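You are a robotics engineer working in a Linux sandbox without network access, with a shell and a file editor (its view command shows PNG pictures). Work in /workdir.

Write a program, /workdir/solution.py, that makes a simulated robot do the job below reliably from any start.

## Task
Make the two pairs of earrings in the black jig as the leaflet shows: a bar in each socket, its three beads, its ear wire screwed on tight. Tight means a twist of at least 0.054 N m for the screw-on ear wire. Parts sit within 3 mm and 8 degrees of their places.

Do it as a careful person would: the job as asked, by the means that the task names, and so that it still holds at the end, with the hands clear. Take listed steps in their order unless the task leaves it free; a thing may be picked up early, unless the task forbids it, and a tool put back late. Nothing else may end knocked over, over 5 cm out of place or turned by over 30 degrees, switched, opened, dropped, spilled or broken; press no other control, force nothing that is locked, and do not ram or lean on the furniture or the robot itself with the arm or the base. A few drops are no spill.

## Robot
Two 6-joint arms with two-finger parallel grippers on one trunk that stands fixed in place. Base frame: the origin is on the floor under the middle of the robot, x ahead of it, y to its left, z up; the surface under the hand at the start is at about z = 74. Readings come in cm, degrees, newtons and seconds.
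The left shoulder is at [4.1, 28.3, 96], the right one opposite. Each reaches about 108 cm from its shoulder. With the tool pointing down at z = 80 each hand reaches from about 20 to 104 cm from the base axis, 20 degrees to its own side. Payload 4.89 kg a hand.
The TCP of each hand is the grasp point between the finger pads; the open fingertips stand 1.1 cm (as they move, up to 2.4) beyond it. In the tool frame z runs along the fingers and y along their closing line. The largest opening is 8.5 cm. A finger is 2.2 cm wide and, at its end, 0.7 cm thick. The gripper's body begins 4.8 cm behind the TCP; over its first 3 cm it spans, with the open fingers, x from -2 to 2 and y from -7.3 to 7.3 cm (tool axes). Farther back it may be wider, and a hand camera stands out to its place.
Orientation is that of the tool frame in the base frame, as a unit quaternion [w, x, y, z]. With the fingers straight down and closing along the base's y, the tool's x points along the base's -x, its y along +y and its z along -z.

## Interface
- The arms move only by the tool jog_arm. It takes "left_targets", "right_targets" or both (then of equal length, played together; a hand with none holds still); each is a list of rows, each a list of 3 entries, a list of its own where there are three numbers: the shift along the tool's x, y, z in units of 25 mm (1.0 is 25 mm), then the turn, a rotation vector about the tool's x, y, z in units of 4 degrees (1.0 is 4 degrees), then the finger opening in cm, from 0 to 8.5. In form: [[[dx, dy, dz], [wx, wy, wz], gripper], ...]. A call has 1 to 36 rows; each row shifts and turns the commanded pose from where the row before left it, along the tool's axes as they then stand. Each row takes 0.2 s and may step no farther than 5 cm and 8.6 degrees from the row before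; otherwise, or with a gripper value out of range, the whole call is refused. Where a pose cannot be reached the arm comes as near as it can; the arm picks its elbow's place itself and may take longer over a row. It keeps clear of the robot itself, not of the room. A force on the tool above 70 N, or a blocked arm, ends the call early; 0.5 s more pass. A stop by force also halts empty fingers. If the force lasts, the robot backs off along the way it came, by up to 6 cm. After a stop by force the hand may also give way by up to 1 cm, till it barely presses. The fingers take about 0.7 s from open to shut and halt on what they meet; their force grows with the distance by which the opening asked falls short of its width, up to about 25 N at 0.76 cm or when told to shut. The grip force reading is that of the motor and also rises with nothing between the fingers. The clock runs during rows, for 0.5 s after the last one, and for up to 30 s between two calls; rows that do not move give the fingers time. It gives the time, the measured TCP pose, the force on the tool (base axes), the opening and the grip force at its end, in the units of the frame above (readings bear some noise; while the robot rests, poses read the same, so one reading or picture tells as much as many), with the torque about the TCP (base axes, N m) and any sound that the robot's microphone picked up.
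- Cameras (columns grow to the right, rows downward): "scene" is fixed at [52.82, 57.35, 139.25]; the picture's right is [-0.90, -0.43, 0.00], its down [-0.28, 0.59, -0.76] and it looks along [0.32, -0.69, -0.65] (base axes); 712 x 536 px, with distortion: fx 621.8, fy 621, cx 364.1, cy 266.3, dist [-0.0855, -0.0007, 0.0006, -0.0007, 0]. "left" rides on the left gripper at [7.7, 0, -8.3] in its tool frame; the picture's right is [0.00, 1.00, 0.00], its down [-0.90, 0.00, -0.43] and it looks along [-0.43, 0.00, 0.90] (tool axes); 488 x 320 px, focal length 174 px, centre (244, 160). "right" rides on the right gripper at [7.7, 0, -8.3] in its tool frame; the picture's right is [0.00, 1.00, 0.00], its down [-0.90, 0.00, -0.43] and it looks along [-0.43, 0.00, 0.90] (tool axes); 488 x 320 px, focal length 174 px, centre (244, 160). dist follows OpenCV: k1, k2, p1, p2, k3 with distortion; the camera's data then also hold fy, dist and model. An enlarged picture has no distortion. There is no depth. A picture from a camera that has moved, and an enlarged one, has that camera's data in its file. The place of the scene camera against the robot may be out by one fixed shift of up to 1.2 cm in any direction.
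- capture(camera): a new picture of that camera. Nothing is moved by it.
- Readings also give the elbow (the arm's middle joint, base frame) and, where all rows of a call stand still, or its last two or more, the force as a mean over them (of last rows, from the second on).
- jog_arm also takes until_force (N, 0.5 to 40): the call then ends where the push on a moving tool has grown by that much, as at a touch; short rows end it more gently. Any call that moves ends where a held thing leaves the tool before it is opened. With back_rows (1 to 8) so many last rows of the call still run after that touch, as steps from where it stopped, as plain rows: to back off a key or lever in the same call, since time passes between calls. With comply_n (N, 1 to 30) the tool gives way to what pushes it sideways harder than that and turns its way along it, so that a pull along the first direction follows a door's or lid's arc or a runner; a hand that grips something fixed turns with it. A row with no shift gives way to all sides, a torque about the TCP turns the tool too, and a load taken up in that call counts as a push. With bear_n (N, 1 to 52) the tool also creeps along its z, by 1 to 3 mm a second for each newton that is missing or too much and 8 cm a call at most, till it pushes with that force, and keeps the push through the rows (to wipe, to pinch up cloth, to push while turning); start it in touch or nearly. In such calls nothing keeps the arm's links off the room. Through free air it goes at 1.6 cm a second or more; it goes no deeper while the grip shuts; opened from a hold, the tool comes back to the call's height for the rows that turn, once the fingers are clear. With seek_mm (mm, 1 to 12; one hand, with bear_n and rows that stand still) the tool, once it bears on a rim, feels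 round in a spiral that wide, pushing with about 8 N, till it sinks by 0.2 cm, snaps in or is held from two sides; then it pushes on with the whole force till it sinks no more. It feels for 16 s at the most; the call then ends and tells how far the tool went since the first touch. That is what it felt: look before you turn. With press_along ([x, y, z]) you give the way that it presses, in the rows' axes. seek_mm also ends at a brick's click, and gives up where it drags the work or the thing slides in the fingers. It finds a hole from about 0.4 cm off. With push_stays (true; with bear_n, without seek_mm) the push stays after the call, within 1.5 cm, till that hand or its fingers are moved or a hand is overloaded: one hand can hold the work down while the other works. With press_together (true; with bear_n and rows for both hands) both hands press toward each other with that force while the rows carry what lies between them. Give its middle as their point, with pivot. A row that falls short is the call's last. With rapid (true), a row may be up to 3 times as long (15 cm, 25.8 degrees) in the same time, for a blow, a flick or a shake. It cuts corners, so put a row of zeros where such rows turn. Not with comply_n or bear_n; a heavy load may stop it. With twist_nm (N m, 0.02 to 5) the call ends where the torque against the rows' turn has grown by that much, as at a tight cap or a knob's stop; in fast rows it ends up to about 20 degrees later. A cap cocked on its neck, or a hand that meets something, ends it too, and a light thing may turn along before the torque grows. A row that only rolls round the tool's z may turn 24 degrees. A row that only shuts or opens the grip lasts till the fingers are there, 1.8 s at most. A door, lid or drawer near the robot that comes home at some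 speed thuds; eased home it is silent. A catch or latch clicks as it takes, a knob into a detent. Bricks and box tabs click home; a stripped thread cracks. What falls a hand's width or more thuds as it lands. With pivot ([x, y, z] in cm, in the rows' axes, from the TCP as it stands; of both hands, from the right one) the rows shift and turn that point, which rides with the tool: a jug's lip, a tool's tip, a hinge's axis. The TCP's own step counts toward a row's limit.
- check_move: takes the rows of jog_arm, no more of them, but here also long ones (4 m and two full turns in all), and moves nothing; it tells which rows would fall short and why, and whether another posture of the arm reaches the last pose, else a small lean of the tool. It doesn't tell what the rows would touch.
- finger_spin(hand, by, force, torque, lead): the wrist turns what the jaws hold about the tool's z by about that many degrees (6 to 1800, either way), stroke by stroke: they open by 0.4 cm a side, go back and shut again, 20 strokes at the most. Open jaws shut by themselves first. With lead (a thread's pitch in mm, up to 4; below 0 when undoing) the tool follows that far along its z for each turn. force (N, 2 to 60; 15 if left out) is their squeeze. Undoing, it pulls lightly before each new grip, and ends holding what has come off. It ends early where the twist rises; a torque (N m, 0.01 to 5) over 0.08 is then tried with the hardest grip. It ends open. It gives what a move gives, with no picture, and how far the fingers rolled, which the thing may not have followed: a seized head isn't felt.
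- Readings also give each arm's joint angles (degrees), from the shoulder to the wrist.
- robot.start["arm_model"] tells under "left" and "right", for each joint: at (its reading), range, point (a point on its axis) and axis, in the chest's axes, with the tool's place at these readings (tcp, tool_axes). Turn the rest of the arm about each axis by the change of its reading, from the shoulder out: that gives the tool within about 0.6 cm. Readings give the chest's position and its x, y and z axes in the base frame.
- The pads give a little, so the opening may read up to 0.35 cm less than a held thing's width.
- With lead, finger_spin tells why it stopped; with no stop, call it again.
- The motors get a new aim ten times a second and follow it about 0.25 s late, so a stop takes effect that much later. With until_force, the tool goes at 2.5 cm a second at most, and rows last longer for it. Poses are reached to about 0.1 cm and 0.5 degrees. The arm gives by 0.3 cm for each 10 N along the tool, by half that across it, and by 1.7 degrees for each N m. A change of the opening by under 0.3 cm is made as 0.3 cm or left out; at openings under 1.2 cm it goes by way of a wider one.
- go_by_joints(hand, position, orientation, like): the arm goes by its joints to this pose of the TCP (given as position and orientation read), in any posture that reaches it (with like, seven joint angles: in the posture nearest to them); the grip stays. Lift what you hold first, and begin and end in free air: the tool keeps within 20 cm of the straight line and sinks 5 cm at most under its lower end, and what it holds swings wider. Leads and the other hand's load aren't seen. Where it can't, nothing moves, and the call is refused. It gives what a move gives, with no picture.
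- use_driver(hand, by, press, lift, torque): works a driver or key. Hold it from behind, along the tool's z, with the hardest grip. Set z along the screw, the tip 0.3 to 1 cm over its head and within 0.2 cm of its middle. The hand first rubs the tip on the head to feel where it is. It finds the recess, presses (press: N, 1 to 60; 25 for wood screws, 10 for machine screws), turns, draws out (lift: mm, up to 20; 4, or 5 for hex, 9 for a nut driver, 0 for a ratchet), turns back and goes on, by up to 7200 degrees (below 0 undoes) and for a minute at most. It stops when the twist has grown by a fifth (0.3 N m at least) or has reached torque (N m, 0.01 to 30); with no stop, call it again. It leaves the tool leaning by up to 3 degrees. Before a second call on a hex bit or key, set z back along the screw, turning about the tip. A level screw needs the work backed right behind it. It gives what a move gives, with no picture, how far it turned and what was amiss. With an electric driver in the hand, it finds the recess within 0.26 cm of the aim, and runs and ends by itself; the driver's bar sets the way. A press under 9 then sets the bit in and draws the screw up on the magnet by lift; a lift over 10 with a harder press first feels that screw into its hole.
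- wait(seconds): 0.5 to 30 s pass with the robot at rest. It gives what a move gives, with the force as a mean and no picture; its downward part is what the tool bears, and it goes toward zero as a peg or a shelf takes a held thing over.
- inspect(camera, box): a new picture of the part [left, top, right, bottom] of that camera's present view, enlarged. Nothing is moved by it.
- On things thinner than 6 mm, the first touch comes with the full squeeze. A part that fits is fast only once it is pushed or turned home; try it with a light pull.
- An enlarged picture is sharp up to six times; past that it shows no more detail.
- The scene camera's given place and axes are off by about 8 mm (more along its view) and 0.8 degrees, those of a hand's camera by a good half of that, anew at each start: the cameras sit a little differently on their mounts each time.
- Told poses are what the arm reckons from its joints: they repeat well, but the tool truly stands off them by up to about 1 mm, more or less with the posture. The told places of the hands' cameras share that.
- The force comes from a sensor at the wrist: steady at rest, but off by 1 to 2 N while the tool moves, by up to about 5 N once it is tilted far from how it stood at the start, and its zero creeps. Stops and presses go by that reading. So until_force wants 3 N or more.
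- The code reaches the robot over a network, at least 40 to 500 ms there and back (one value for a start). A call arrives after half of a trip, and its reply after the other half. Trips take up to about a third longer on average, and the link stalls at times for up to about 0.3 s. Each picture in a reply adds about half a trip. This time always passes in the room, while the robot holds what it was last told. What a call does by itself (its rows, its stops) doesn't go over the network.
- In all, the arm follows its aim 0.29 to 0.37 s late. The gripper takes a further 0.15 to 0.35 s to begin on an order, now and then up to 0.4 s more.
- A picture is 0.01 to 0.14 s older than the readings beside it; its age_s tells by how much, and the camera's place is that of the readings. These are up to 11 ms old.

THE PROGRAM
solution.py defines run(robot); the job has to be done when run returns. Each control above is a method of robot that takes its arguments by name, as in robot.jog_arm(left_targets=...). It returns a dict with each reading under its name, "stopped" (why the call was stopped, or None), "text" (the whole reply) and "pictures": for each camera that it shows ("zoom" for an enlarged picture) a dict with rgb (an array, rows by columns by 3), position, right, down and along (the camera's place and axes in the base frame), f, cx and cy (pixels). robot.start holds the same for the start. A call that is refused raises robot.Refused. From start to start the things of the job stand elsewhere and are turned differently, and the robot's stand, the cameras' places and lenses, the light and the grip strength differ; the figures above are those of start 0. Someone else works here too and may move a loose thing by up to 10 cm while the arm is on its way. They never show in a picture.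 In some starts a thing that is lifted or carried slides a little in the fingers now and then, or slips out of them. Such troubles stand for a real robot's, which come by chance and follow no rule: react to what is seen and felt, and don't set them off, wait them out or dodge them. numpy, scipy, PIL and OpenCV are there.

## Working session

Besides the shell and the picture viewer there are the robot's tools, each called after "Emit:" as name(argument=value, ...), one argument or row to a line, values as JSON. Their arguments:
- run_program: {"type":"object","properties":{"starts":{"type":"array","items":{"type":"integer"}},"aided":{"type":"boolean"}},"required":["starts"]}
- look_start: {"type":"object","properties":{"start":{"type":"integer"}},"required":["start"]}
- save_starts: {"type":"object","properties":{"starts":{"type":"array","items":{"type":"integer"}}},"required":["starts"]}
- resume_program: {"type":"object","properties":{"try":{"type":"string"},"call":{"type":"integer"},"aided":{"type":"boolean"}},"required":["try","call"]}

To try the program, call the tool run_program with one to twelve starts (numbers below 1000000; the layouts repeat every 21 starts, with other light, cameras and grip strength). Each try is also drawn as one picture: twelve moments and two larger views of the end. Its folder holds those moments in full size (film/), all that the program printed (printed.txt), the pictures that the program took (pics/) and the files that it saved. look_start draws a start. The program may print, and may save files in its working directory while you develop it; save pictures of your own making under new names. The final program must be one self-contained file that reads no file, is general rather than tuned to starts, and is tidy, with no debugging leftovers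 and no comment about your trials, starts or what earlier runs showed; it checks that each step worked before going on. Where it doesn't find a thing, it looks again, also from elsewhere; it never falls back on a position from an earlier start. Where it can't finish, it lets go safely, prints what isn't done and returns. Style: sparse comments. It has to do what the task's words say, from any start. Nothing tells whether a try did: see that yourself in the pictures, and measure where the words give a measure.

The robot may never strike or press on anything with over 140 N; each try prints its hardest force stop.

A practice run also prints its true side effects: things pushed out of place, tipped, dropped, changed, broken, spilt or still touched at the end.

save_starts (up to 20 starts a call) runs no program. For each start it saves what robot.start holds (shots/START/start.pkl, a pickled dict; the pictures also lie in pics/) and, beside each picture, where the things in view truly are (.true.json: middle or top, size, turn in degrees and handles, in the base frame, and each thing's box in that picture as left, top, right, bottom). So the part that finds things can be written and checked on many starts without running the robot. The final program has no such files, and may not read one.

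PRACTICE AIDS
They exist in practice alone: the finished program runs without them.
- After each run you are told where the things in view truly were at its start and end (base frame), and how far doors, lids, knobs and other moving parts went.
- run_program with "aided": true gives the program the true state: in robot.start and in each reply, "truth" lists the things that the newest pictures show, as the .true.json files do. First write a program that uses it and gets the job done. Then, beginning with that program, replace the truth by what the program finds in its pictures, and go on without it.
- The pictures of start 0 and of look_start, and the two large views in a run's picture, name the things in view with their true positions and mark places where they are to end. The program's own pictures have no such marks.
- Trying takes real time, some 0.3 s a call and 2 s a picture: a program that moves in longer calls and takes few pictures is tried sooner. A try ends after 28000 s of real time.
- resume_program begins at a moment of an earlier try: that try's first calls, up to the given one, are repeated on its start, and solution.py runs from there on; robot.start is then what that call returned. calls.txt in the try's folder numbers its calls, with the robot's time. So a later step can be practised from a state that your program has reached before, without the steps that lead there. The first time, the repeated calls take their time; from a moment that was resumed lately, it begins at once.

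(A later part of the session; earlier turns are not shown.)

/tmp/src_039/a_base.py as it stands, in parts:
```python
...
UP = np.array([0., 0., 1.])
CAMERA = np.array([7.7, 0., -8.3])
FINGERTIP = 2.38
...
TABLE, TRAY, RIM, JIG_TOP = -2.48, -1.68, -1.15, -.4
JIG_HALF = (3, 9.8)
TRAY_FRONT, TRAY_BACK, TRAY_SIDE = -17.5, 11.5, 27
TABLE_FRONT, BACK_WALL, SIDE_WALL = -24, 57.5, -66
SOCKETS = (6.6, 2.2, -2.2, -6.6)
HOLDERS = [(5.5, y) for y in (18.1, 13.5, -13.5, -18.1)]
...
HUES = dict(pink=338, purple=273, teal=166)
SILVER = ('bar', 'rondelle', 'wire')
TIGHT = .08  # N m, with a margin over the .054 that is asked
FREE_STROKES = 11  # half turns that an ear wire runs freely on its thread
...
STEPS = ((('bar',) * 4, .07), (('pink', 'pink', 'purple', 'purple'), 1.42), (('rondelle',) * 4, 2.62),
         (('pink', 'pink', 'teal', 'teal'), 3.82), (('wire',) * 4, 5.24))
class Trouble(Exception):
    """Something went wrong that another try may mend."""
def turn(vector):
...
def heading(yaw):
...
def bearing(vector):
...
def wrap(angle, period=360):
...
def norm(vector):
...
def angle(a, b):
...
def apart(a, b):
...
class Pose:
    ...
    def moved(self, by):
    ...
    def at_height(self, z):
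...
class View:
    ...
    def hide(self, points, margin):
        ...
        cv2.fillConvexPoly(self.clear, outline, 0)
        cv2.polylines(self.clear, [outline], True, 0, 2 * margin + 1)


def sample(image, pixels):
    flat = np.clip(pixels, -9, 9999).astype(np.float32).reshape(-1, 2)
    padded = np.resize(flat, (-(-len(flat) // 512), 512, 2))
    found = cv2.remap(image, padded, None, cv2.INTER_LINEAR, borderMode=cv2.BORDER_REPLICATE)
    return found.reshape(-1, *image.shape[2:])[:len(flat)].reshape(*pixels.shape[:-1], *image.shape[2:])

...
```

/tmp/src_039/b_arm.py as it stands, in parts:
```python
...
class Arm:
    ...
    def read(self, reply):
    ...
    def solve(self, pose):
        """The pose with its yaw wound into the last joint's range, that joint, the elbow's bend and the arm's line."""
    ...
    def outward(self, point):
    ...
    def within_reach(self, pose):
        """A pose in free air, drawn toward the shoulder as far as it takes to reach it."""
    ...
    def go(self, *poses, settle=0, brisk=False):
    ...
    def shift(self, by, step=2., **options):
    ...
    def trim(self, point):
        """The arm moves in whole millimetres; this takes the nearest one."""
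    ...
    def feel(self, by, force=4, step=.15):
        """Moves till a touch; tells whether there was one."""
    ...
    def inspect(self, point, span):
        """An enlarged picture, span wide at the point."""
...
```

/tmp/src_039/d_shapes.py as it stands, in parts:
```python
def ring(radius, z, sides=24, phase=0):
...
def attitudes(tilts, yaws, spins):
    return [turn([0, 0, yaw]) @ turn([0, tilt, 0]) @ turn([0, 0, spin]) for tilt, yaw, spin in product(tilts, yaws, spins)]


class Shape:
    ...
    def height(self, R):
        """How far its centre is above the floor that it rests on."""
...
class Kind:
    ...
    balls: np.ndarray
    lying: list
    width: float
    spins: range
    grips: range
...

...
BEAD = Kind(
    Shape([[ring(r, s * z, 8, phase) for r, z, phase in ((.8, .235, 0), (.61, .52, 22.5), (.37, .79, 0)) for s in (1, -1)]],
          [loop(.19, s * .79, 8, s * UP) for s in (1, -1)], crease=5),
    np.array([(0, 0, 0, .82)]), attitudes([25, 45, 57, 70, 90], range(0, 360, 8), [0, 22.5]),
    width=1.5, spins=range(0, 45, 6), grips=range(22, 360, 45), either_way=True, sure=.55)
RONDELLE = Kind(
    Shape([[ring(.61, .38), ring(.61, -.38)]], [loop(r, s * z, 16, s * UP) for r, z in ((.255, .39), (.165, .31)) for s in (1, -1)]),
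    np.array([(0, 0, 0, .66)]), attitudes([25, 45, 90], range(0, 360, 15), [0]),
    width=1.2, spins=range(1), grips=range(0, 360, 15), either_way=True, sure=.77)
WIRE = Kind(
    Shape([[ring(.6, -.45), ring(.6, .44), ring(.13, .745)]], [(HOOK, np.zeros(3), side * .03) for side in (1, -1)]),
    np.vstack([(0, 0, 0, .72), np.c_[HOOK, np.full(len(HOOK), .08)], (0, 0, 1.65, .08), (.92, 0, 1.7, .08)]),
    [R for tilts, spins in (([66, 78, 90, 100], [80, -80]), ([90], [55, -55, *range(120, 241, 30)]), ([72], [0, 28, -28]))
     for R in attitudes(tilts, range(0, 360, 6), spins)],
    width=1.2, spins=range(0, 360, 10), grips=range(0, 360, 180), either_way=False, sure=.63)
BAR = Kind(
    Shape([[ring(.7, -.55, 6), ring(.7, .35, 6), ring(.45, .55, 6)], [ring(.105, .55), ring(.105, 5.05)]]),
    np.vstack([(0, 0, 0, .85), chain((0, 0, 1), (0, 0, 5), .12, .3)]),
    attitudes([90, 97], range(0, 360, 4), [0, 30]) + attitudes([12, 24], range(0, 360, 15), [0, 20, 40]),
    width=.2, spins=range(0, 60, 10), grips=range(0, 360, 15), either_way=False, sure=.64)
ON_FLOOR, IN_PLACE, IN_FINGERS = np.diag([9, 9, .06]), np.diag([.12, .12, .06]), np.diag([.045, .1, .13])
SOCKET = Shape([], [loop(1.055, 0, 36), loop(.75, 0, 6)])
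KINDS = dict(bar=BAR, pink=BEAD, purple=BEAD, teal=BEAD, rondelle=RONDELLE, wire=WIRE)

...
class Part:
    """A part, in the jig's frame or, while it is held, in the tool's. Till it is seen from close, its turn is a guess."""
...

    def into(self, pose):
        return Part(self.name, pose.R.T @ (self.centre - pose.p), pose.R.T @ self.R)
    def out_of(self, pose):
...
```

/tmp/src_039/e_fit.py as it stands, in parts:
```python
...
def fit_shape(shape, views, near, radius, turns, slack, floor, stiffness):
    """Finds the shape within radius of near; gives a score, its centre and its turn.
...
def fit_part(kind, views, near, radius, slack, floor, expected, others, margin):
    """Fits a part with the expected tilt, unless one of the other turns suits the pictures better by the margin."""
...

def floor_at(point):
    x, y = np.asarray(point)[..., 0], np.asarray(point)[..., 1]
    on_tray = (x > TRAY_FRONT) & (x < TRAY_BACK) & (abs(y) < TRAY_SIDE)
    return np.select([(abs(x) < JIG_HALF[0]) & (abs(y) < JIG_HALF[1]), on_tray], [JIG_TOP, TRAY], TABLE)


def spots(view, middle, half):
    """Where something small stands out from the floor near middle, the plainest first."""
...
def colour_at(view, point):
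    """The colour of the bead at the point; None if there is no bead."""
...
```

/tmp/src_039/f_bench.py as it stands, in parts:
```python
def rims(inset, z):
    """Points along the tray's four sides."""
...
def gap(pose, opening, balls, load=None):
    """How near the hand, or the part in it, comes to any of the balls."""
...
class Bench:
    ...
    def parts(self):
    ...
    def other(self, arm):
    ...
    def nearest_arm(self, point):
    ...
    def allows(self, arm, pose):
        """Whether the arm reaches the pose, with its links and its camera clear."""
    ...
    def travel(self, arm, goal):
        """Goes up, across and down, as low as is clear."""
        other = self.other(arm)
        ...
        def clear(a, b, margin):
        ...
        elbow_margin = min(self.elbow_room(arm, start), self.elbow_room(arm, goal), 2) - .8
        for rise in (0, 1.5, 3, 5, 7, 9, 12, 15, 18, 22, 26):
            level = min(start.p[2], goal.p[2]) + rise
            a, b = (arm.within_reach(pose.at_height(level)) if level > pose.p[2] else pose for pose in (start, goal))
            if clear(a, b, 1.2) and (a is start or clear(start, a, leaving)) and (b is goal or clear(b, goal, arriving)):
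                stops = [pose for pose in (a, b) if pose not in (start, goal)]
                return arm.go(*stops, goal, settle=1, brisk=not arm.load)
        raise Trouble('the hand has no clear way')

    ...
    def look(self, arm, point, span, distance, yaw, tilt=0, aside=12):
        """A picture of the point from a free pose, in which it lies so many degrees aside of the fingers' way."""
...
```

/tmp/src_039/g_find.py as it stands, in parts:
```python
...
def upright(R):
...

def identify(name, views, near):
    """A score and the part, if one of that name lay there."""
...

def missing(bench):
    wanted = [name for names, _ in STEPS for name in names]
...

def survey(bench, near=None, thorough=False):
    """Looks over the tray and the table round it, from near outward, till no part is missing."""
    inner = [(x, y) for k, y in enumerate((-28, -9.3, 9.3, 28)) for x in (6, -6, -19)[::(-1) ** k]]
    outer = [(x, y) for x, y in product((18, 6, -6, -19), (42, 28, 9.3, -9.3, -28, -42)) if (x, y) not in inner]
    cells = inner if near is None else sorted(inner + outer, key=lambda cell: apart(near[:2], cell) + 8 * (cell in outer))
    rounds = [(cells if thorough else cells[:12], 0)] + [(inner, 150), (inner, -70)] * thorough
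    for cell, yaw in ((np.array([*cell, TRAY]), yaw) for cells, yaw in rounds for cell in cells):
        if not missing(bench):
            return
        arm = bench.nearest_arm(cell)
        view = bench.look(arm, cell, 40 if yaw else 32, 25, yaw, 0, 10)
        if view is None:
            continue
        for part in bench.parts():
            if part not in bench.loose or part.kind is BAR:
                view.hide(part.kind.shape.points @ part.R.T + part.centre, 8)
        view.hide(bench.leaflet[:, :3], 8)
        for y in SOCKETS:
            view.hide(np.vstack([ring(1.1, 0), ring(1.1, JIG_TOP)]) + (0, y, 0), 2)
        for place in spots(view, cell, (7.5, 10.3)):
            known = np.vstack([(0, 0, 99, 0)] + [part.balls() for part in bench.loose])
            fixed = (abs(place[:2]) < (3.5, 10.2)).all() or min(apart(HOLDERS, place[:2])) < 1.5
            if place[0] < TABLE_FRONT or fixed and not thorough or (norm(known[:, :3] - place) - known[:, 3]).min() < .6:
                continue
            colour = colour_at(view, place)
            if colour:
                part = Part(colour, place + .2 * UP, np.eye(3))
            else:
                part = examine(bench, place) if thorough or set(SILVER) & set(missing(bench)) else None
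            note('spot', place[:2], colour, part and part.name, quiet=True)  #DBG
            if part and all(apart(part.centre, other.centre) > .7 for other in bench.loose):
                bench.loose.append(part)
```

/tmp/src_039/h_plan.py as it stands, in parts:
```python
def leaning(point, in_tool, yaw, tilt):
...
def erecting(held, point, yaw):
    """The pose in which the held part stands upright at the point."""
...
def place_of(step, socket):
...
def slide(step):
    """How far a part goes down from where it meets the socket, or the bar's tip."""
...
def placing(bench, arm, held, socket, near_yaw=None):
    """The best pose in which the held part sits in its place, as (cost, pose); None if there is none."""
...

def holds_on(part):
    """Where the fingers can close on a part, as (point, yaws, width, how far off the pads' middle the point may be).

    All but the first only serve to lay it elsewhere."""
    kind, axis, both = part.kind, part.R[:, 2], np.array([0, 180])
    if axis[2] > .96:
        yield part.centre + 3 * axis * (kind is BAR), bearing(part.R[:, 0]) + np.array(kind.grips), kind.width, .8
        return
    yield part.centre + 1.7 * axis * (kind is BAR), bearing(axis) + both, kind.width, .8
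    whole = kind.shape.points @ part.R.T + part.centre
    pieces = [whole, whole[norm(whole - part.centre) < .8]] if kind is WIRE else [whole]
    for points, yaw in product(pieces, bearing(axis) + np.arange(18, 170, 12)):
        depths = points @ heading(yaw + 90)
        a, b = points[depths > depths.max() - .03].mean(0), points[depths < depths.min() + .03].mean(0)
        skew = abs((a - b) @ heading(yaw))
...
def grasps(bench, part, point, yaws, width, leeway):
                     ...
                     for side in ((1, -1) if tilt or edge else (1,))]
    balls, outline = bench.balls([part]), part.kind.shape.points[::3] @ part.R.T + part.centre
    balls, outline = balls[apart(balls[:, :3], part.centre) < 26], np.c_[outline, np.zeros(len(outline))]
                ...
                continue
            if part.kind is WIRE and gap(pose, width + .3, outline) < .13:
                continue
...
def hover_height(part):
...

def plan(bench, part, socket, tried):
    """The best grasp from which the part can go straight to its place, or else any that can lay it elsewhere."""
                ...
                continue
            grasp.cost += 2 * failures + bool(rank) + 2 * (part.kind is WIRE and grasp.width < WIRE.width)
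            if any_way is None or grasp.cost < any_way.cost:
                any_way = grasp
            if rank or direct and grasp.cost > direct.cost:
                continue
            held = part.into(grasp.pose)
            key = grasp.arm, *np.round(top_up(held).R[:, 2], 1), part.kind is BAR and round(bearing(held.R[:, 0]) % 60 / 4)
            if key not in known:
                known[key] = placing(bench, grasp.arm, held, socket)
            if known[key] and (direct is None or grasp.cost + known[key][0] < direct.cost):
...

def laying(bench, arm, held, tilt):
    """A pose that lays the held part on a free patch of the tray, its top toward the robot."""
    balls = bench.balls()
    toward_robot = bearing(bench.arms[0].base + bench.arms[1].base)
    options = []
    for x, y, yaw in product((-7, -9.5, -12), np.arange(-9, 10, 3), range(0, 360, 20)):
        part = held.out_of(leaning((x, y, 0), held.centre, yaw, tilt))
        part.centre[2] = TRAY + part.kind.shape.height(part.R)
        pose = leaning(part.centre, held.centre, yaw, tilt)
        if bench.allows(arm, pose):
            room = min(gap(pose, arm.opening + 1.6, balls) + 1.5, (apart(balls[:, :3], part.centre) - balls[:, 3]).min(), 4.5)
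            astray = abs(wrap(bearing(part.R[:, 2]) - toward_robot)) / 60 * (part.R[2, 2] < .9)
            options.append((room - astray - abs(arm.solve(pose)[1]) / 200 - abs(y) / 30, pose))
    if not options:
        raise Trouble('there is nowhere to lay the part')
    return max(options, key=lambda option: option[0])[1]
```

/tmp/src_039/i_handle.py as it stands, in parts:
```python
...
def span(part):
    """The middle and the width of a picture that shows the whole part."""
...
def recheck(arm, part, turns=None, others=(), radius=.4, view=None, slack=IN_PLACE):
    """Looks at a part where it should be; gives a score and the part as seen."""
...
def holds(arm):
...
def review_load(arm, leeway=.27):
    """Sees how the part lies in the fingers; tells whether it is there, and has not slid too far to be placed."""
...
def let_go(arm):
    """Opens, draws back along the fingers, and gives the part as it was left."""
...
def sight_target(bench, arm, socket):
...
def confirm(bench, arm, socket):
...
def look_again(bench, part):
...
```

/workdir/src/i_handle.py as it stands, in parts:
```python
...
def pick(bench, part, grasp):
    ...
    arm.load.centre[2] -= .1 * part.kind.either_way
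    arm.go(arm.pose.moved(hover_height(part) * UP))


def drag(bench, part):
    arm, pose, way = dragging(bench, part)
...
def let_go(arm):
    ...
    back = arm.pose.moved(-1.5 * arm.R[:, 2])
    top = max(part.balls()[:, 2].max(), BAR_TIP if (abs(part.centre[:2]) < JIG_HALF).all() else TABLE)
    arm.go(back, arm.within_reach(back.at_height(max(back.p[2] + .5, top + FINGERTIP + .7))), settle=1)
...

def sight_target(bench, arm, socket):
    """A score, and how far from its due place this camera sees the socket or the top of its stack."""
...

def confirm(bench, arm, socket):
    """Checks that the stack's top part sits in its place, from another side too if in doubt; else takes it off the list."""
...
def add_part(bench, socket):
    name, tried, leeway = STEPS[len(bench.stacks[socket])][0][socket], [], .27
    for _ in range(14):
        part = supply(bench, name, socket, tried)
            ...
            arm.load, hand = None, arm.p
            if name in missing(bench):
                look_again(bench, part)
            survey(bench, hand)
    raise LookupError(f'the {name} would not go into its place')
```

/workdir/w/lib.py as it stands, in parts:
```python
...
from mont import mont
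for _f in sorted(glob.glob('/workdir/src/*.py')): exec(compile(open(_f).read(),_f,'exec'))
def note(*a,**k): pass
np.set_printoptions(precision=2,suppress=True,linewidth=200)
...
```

```bash
cd /workdir; python3 - <<'E'
exec(open('/workdir/w/ed.py').read())
def between(f,a,b,new):
    p='/workdir/src/'+f; s=open(p).read(); i=s.index(a); j=s.index(b,i) if b else len(s); open(p,'w').write(s[:i]+new+s[j:])
open('/workdir/w/ed.py','a').write('''def between(f,a,b,new):
    p='/workdir/src/'+f; s=open(p).read(); i=s.index(a); j=s.index(b,i) if b else len(s); open(p,'w').write(s[:i]+new+s[j:])
''')
sub('d_shapes.py',"    return [turn([0, 0, yaw]) @ turn([0, tilt, 0]) @ turn([0, 0, spin]) for tilt, yaw, spin in product(tilts, yaws, spins)]",
"    return list(Rotation.from_euler('ZYZ', list(product(yaws, tilts, spins)), degrees=True).as_matrix())")
sub('d_shapes.py',"""    lying: list
""","""    lying: list
    propped: list
""")
sub('d_shapes.py',"""attitudes([25, 45, 57, 70, 90], range(0, 360, 8), [0, 22.5]),
""","""attitudes([25, 45, 57, 70, 90], range(0, 360, 8), [0, 22.5]),
    attitudes(range(6, 91, 12), range(0, 360, 12), [0, 15, 30]),
""")
sub('d_shapes.py',"""attitudes([25, 45, 90], range(0, 360, 15), [0]),
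""","""attitudes([25, 45, 90], range(0, 360, 15), [0]), attitudes(range(6, 91, 12), range(0, 360, 15), [0]),
""")
sub('d_shapes.py',"""     for R in attitudes(tilts, range(0, 360, 6), spins)],
""","""     for R in attitudes(tilts, range(0, 360, 6), spins)],
    attitudes(range(15, 136, 12), range(0, 360, 8), range(0, 360, 40)),
""")
sub('d_shapes.py',""" + attitudes([12, 24], range(0, 360, 15), [0, 20, 40]),
""",""" + attitudes([12, 24], range(0, 360, 15), [0, 20, 40]),
    attitudes(range(32, 118, 7), range(0, 360, 4), [0, 30]),
""")
sub('d_shapes.py',"""ON_FLOOR, IN_PLACE, IN_FINGERS = np.diag([9, 9, .06]), np.diag([.12, .12, .06]), np.diag([.045, .1, .13])
""","""# How far a part may be from where it is thought to be, along x, y and z.
ON_FLOOR, PROPPED = np.diag([9, 9, .06]), np.diag([9, 9, .3])
IN_PLACE, LIFTED, IN_FINGERS = np.diag([.12, .12, .06]), np.diag([.02, .02, .5]), np.diag([.045, .1, .13])
""")
sub('d_shapes.py',"KINDS = dict(bar=BAR, pink","KINDS = dict(bar=BAR, bead=BEAD, pink")
sub('d_shapes.py',"""    def into(self, pose):""","""    def points(self):
        return self.kind.shape.points @ self.R.T + self.centre

    def into(self, pose):""")
sub('e_fit.py',"""def floor_at(point):
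    x, y = np.asarray(point)[..., 0], np.asarray(point)[..., 1]
    on_tray = (x > TRAY_FRONT) & (x < TRAY_BACK) & (abs(y) < TRAY_SIDE)
    return np.select([(abs(x) < JIG_HALF[0]) & (abs(y) < JIG_HALF[1]), on_tray], [JIG_TOP, TRAY], TABLE)
""","""def on_jig(point, margin=0):
    return (abs(point[..., :2]) - margin < JIG_HALF).all(-1)


def floor_at(point):
    x, y = point[..., 0], point[..., 1]
    return np.select([on_jig(point), (x > TRAY_FRONT) & (x < TRAY_BACK) & (abs(y) < TRAY_SIDE)], [JIG_TOP, TRAY], TABLE)
""")
between('g_find.py','def identify(','def missing(','''def identify(name, views, near, propped=False):
    """A score and the part, if such a one lay there: on the floor, or propped up on something."""
    kind, radius = KINDS[name], .8 if name == 'bead' else 1.4
    if kind is BAR:
        views = deepcopy(views)
        for view, rim in product(views, map(np.vstack, zip(rims(0, TABLE), rims(.3, RIM), rims(.6, TRAY)))):
            view.hide(rim[apart(rim, near) < 8], 5)
    fits = [fit_shape(kind.shape, views, np.r_[near[:2], floor + .7], radius, kind.propped, PROPPED, None, .15 * np.eye(3)) if propped
            else fit_part(kind, views, near, radius, ON_FLOOR, floor, kind.standing, kind.lying, .09)
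            for floor in set(floor_at(near + ring(.8, 0, 4)))]
    score, centre, R = max(fits, key=lambda found: found[0])
    note('  ex', name, round(score, 2), centre, round(angle(R[:, 2], UP)), propped * 'propped', quiet=True)  #DBG
    if kind is BEAD:
        name = colour_at(views[0], centre) or name
    if min(apart(HOLDERS, centre[:2])) < 1.1:
        score -= {WIRE: .07, RONDELLE: .14}.get(kind, 0)  # an empty holder looks much like them
    return score * (name != 'bead'), Part(name, centre, R @ turn([180 * (kind.either_way and R[2, 2] < 0), 0, 0]), True)


def examine(bench, near, guess=None):
    """Looks from above and aslant; gives the loose part that lies there, or None."""
    arm, placed = bench.nearest_arm(near), sum(bench.stacks, [])
    ahead, suspects = bearing(arm.outward(near)), {'bead' if name in HUES else name for name in (guess, *missing(bench)) if name}
    silver = sorted(suspects - {'bead'} | {'rondelle', 'wire'}, key=lambda name: (name != guess, name not in suspects, name))
    distance = 20 if 'bar' in missing(bench) else 17  # a lost bar may be standing there
    for yaw in (ahead + np.clip(arm.pose.yaw - ahead, -50, 50), ahead + 90, ahead - 90):
        views = [bench.look(arm, near, 6 if guess in HUES else 11, distance, yaw, 0, aside) for aside in (3, 28)]
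        views, found = [view for view in views if view], []
        if not views:
            continue
        for view, part in product(views, placed):
            view.hide_part(part, 2)
        names = ['bead'] + silver if on_jig(near) else ['bead'] if colour_at(views[0], near) else silver
        for name, propped in [(name, False) for name in names] + [(name, True) for name in names if name in suspects]:
            if propped and all(score < .6 * part.kind.sure for score, part in found):
                break
            score, part = identify(name, views, near, propped)
            if all(apart(part.centre, other.centre) > .8 for other in placed):
                if score > part.kind.sure + .03 * propped:
                    return part
                found.append((score, part))
        score, part = max((item for item in found if {item[1].name} == suspects), key=lambda item: item[0], default=(0, None))
        if score > .68:
            return part
        if all(score < .75 * part.kind.sure for score, part in found):
            break
    return None


''')
between('g_find.py','def survey(',None,'''def survey(bench, near=None, thorough=False):
    """Looks over the tray and the table round it, from near outward, till no part is missing."""
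    inner = [(x, y) for k, y in enumerate((-28, -9.3, 9.3, 28)) for x in (6, -6, -19)[::(-1) ** k]]
    outer = [(x, y) for x, y in product((18, 6, -6, -19), (42, 28, 9.3, -9.3, -28, -42)) if (x, y) not in inner]
    cells = inner if near is None else [near[:2], *sorted(inner + outer, key=lambda cell: apart(near[:2], cell) + 8 * (cell in outer))]
    rounds = [(cells if thorough else cells[:13], 0)] + [(inner, 150), (inner, -70)] * thorough
    for cell, yaw in ((np.array([*cell, TRAY]), yaw) for cells, yaw in rounds for cell in cells):
        if not missing(bench):
            return
        view = bench.look(bench.nearest_arm(cell), cell, 40 if yaw else 32, 25, yaw, 0, 10)
        if view is None:
            continue
        for part in bench.parts():
            if part not in bench.loose or part.kind is BAR:
                view.hide_part(part, 5)
        view.hide(bench.leaflet[:, :3], 8)
        for y in SOCKETS:
            view.hide(np.vstack([ring(1.1, 0), ring(1.1, JIG_TOP)]) + (0, y, 0), 2)
        for place in spots(view, cell, (7.5, 10.3)):
            known = np.vstack([(0, 0, 99, 0)] + [part.balls() for part in bench.loose])
            fixture = on_jig(place, .5) and near is None or min(apart(HOLDERS, place[:2])) < 1.5 and not thorough
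            if fixture or place[0] < TABLE_FRONT or (norm(known[:, :3] - place) - known[:, 3]).min() < .6:
                continue
            colour = colour_at(view, place)
            if colour and not on_jig(place, .5):
                part = Part(colour, place + .2 * UP, np.eye(3))
            else:
                wanted = {*missing(bench)} if thorough or on_jig(place, .5) else {*missing(bench)} - {*HUES}
                part = examine(bench, place) if wanted else None
            note('spot', place[:2], colour, part and part.name, quiet=True)  #DBG
            if part and all(apart(part.centre, other.centre) > .7 for other in bench.loose):
                bench.loose.append(part)
''')
sub('a_base.py',"SILVER = ('bar', 'rondelle', 'wire')\n","")
sub('a_base.py','''        cv2.polylines(self.clear, [outline], True, 0, 2 * margin + 1)
''','''        cv2.polylines(self.clear, [outline], True, 0, 2 * margin + 1)

    def hide_part(self, part, margin):
        """Hides its body and what stands up from that, but not the space beside them."""
        points, heights = part.points(), part.kind.shape.points[:, 2]
        for piece in (points[heights < .8], points[heights > .6]):
            self.hide(piece, margin)
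''')

# planning
between('h_plan.py','def holds_on(','    whole = ','''def holds_on(part):
    """Where the fingers can close on a part, as (point, yaws, width, how far off the pads' middle the point may be).

    All but the first only serve to lay it elsewhere."""
    kind, axis, both = part.kind, part.R[:, 2], np.array([0, 180])
    if axis[2] > (.995 if kind is BAR else .96):
        yield part.centre + 3 * axis * (kind is BAR), bearing(part.R[:, 0]) + np.array(kind.grips), kind.width, .8
        return
    if kind is BAR:
        for along, width in ((3, kind.width), (1.7, kind.width), (4, kind.width), (0, 1.4)):
            yield part.centre + along * axis, bearing(axis) + both, width, .8
    else:
        yield part.centre, bearing(axis) + both, kind.width, .8
''')
sub('h_plan.py',"whole = kind.shape.points @ part.R.T + part.centre","whole = part.points()")
sub('h_plan.py',"[whole, whole[norm(whole - part.centre) < .8]] if kind is WIRE else [whole]","[whole] if kind.either_way else [whole, whole[norm(whole - part.centre) < .9]]")
sub('h_plan.py',"part.kind.shape.points[::3] @ part.R.T + part.centre","part.points()[::3]")
sub('h_plan.py',"if part.kind is WIRE and gap(pose, width + .3, outline) < .13:","if not part.kind.either_way and gap(pose, width + .3, outline) < (.13 if part.kind is WIRE else .05):")
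sub('h_plan.py','''def plan(bench''','''def standing_tilt(held):
    """The hand's tilt at which a held bar can be stood on the tray, where it rights itself; None if there is none."""
    needed = erecting(held, UP, 0).lean[0]
    pose = leaning((0, 0, TRAY + .55), held.centre, 0, np.clip(needed, -54, 54))
    return pose.lean[0] if held.kind is BAR and abs(needed) < 66 and (pose.p + pose.R @ CAMERA)[2] > TRAY + 2.5 else None


def plan(bench''')
sub('h_plan.py','''            grasp.cost += 2 * failures + bool(rank) + 2 * (part.kind is WIRE and grasp.width < WIRE.width)
''','''            held = part.into(grasp.pose)
            grasp.cost += 2 * failures + bool(rank) + 2 * (part.kind is WIRE and grasp.width < WIRE.width)
            grasp.cost += 4 * (part.kind is BAR and standing_tilt(held) is None)
''')
sub('h_plan.py','''            if rank or direct and grasp.cost > direct.cost:
                continue
            held = part.into(grasp.pose)
''','''            head_hidden = part.kind is BAR and held.centre[0] + .62 * (held.centre[2] - FINGERTIP) < 1.35
            if rank or head_hidden or direct and grasp.cost > direct.cost:
                continue
''')
between('h_plan.py','def laying(',None,'''def laying(bench, arm, held, tilt):
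    """A pose that puts the held part on a free patch of the tray: a bar upright if it can, else the top toward the robot."""
    balls = bench.balls()
    toward_robot = bearing(bench.arms[0].base + bench.arms[1].base)
    options = []
    for lean in (standing_tilt(held), tilt, 0):
        for x, y, yaw in product((-7, -9.5, -12), np.arange(-9, 10, 3), range(0, 360, 20)) if lean is not None else ():
            part = held.out_of(leaning((x, y, 0), held.centre, yaw, lean))
            part.centre[2] = TRAY + part.kind.shape.height(part.R)
            pose = leaning(part.centre, held.centre, yaw, lean)
            if bench.allows(arm, pose):
                room = min(gap(pose, arm.opening + 1.6, balls) + 1.5, (apart(balls[:, :3], part.centre) - balls[:, 3]).min(), 4.5)
                astray = abs(wrap(bearing(part.R[:, 2]) - toward_robot)) / 60 * (part.R[2, 2] < .9)
                if room > 1.7:
                    options.append((room - astray - abs(arm.solve(pose)[1]) / 200 - abs(y) / 30, pose))
        if options:
            return max(options, key=lambda option: option[0])[1]
    raise Trouble('there is nowhere to lay the part')
''')

# handling
sub('i_handle.py','''    arm.go(arm.pose.moved(hover_height(part) * UP))


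def drag(''','''    balls = bench.balls()
    arm.go(arm.pose.moved(max([hover_height(part) * UP, *ring(1.3, hover_height(part), 8)], key=lambda lift: sum(
        min(gap(arm.pose.moved(share * lift), arm.opening, balls, arm.load), .3) for share in (.3, .6, 1)))))


def drag(''')
sub('i_handle.py',"BAR_TIP if (abs(part.centre[:2]) < JIG_HALF).all() else TABLE","BAR_TIP if on_jig(part.centre) else TABLE")
between('i_handle.py','def sight_target(','def confirm(','''def sight_target(bench, arm, socket, slack=IN_PLACE):
    """A score, and how far from its due place this camera sees the socket or the top of its stack."""
    stack, mouth = bench.stacks[socket], np.array([0, SOCKETS[socket], 0])
    for part in stack[:-3:-1]:
        view = arm.inspect(*span(part))
        view.hide(arm.load.out_of(arm.pose).points(), 2)
        score, seen = recheck(arm, part, view=view, slack=slack)
        if score > .5 or part is stack[-2:][0]:
            return score, seen.centre - part.centre
    score, centre, _ = fit_shape(SOCKET, [arm.inspect(mouth, 5.5)], mouth, .4, [np.eye(3)], IN_PLACE, None, 8 * np.eye(3))
    note('  socket', round(score, 2), centre - mouth, quiet=True)  #DBG
    return score, centre - mouth


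def has_caught(bench, arm, socket):
    """Lifts the ear wire a little; if the beads come along it is on the thread, and is set down again."""
    first, before = sight_target(bench, arm, socket, LIFTED)
    z0 = arm.p[2]  #DBG
    arm.shift(.4 * UP)
    second, after = sight_target(bench, arm, socket, LIFTED)
    note('caught?', round(first, 2), round(second, 2), round(after[2] - before[2], 2), 'of', round(arm.p[2] - z0, 2), 'lean', round(norm(arm.pose.lean)))  #DBG
    caught = after[2] - before[2] > .17 or min(first, second) < .35
    if caught:
        arm.feel(-.8 * UP, 4, .08)
    return caught


def push_home(bench, arm, socket, seat):
    """Lowers the held part gently, and more firmly once it is on the bar; tells whether it may be let go."""
    way = slide(len(bench.stacks[socket]))
    touched, entered = arm.feel(-1.1 * UP, 4, .08), way - (.7 if way > 1 else .35)
    for force, step in ((6, .25), (10, .1)):
        short = arm.p[2] - seat.p[2]
        note('  push', touched, round(short, 2), arm.force, quiet=True)  #DBG
        if short > .3 and (short < entered or not touched):
            touched = arm.feel(-(short + .8) * UP, force, step)
    short = arm.p[2] - seat.p[2]
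    note('push', arm.load.name, touched, round(short, 2), (arm.p - seat.p)[:2], arm.force, quiet=touched and abs(short) < .2 and arm.load.kind is not WIRE)  #DBG
    if not holds(arm):
        raise Trouble('the part left the fingers')
    if arm.load.kind is WIRE:
        return touched and 0 < short < .23 or has_caught(bench, arm, socket)
    if touched and abs(short) < (.3 if way > 1 else .23):
        return True
    place = arm.load.out_of(seat).centre
    return short < entered and review_load(arm) and apart(arm.load.out_of(arm.pose).centre, place) < .3


def insert(bench, arm, socket, seat, leeway):
    """Takes the held part to its place and pushes it home; tells whether it was left there."""
    step = len(bench.stacks[socket])
    bench.travel(arm, seat.moved((slide(step) + .9) * UP))
    for ahead, aside in ((0, 0), (1, 0), (-1, 0), (0, 1), (0, -1), (1.7, 0), (-1.7, 0)):
        found = review_load(arm, leeway) and placing(bench, arm, arm.load, socket, arm.pose.yaw)
        score, offset = sight_target(bench, arm, socket)
        bench.in_doubt = score < .4
        if bench.in_doubt or not found:
            return False
        # A leaning hand holds an ear wire a little nearer than it seems.
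        seat = found[1].moved(offset + found[1].lean / 900 * (arm.load.kind is WIRE))
        nudge = (.07 if step == 0 else .12) * (ahead * heading(seat.yaw) + aside * heading(seat.yaw + 90))
        start = seat.moved(nudge + (slide(step) + .3) * UP)
        if angle(start.R[:, 2], arm.R[:, 2]) > 4:
            arm.go(start.moved(.6 * UP))
        arm.go(start, settle=1)
        arm.trim(start.p)
        if push_home(bench, arm, socket, seat):
            part = let_go(arm)
            bench.stacks[socket].append(Part(part.name, place_of(step, socket), upright(part.R)))
            return True
        arm.shift((start.p[2] + .6 - arm.p[2]) * UP)
    bench.in_doubt = True
    return False


''')
sub('i_handle.py','''            if name in missing(bench):
                look_again(bench, part)
''','''            if name in missing(bench) and apart(hand, place) < 4:  # it may have dropped into its place
                bench.stacks[socket].append(Part(name, place, np.eye(3)))
                if confirm(bench, arm, socket):
                    return
            if name in missing(bench) and apart(hand, part.centre) < 8:
                look_again(bench, part)
''')
sub('i_handle.py','''    name, tried, leeway = STEPS[len(bench.stacks[socket])][0][socket], [], .27
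''','''    step, tried, leeway = len(bench.stacks[socket]), [], .27
    name, place = STEPS[step][0][socket], place_of(step, socket)
''')
sub('f_bench.py','''        for rise in (0, 1.5, 3, 5, 7, 9, 12, 15, 18, 22, 26):
            level = min(start.p[2], goal.p[2]) + rise
            a, b = (arm.within_reach(pose.at_height(level)) if level > pose.p[2] else pose for pose in (start, goal))
            if clear(a, b, 1.2) and (a is start or clear(start, a, leaving)) and (b is goal or clear(b, goal, arriving)):
                stops = [pose for pose in (a, b) if pose not in (start, goal)]
                return arm.go(*stops, goal, settle=1, brisk=not arm.load)
''','''        for first in (start, *map(start.moved, [-3 * start.R[:, 2], *ring(2.5, .5, 8)])):
            for rise in (0, 1.5, 3, 5, 7, 9, 12, 15, 18, 22, 26) if first is start or clear(start, first, leaving) else ():
                level = min(start.p[2], goal.p[2]) + rise
                a, b = (arm.within_reach(pose.at_height(level)) if level > pose.p[2] else pose for pose in (first, goal))
                if clear(a, b, 1.2) and (a is first or clear(first, a, leaving)) and (b is goal or clear(b, goal, arriving)):
                    stops = [pose for pose in dict.fromkeys((first, a, b)) if pose not in (start, goal)]
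                    return arm.go(*stops, goal, settle=1, brisk=not arm.load)
''')
sub('f_bench.py','"""Goes up, across and down, as low as is clear."""','"""Goes up, across and down, as low as is clear; out of a tight place it first steps aside."""')
E
grep -n "SILVER" src/*.py; cat build.py; cat dev/exp.py | head -30; sed -i "s/^def note/SILVER=('bar','rondelle','wire')\ndef note/" w/lib.py
```

```text
import sys,glob,os
src=''.join(open(f).read() for f in sorted(glob.glob('/workdir/src/*.py')))
if len(sys.argv)==1:
    src=''.join(l for l in src.splitlines(True) if '#DBG' not in l)
else:
    src+='\nONLY = %s\n'%os.environ.get('ONLY','(0,1,2,3)')
for extra in sys.argv[1:]:
    src+=open(f'/workdir/dev/{extra}.py').read()
open('/workdir/solution.py','w').write(src)
compile(src,'solution.py','exec')
print(len(src.splitlines()),'lines')

def run(robot):
    jig = find_jig(robot)
    bench = Bench([Arm(robot, name, jig) for name in ('left', 'right')])
    for arm in bench.arms:
        calibrate(bench, arm)
    locate_leaflet(bench)
    survey(bench)
    note('missing', missing(bench))
    global STEPS
    STEPS = STEPS + ((('pink', 'wire'), 0),)
    look, n = bench.look, [0]
    class Done(Exception): pass
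    def spy(arm, point, span, distance, yaw, *a):
        if span == 40: raise Done
        v = look(arm, point, span, distance, yaw, *a)
        if span == 32 and v is None: note('no view', point)
        return v
    bench.look = spy
    try: survey(bench, np.array([15, 0, 0.]), True)
    except Done: pass
    note('extra', [(p.name, p.centre) for p in bench.loose[20:]], 't', bench.arms[0].reply['time_s'], sum(' ex ' in l for l in _NOTES))
    withdraw(bench)
```

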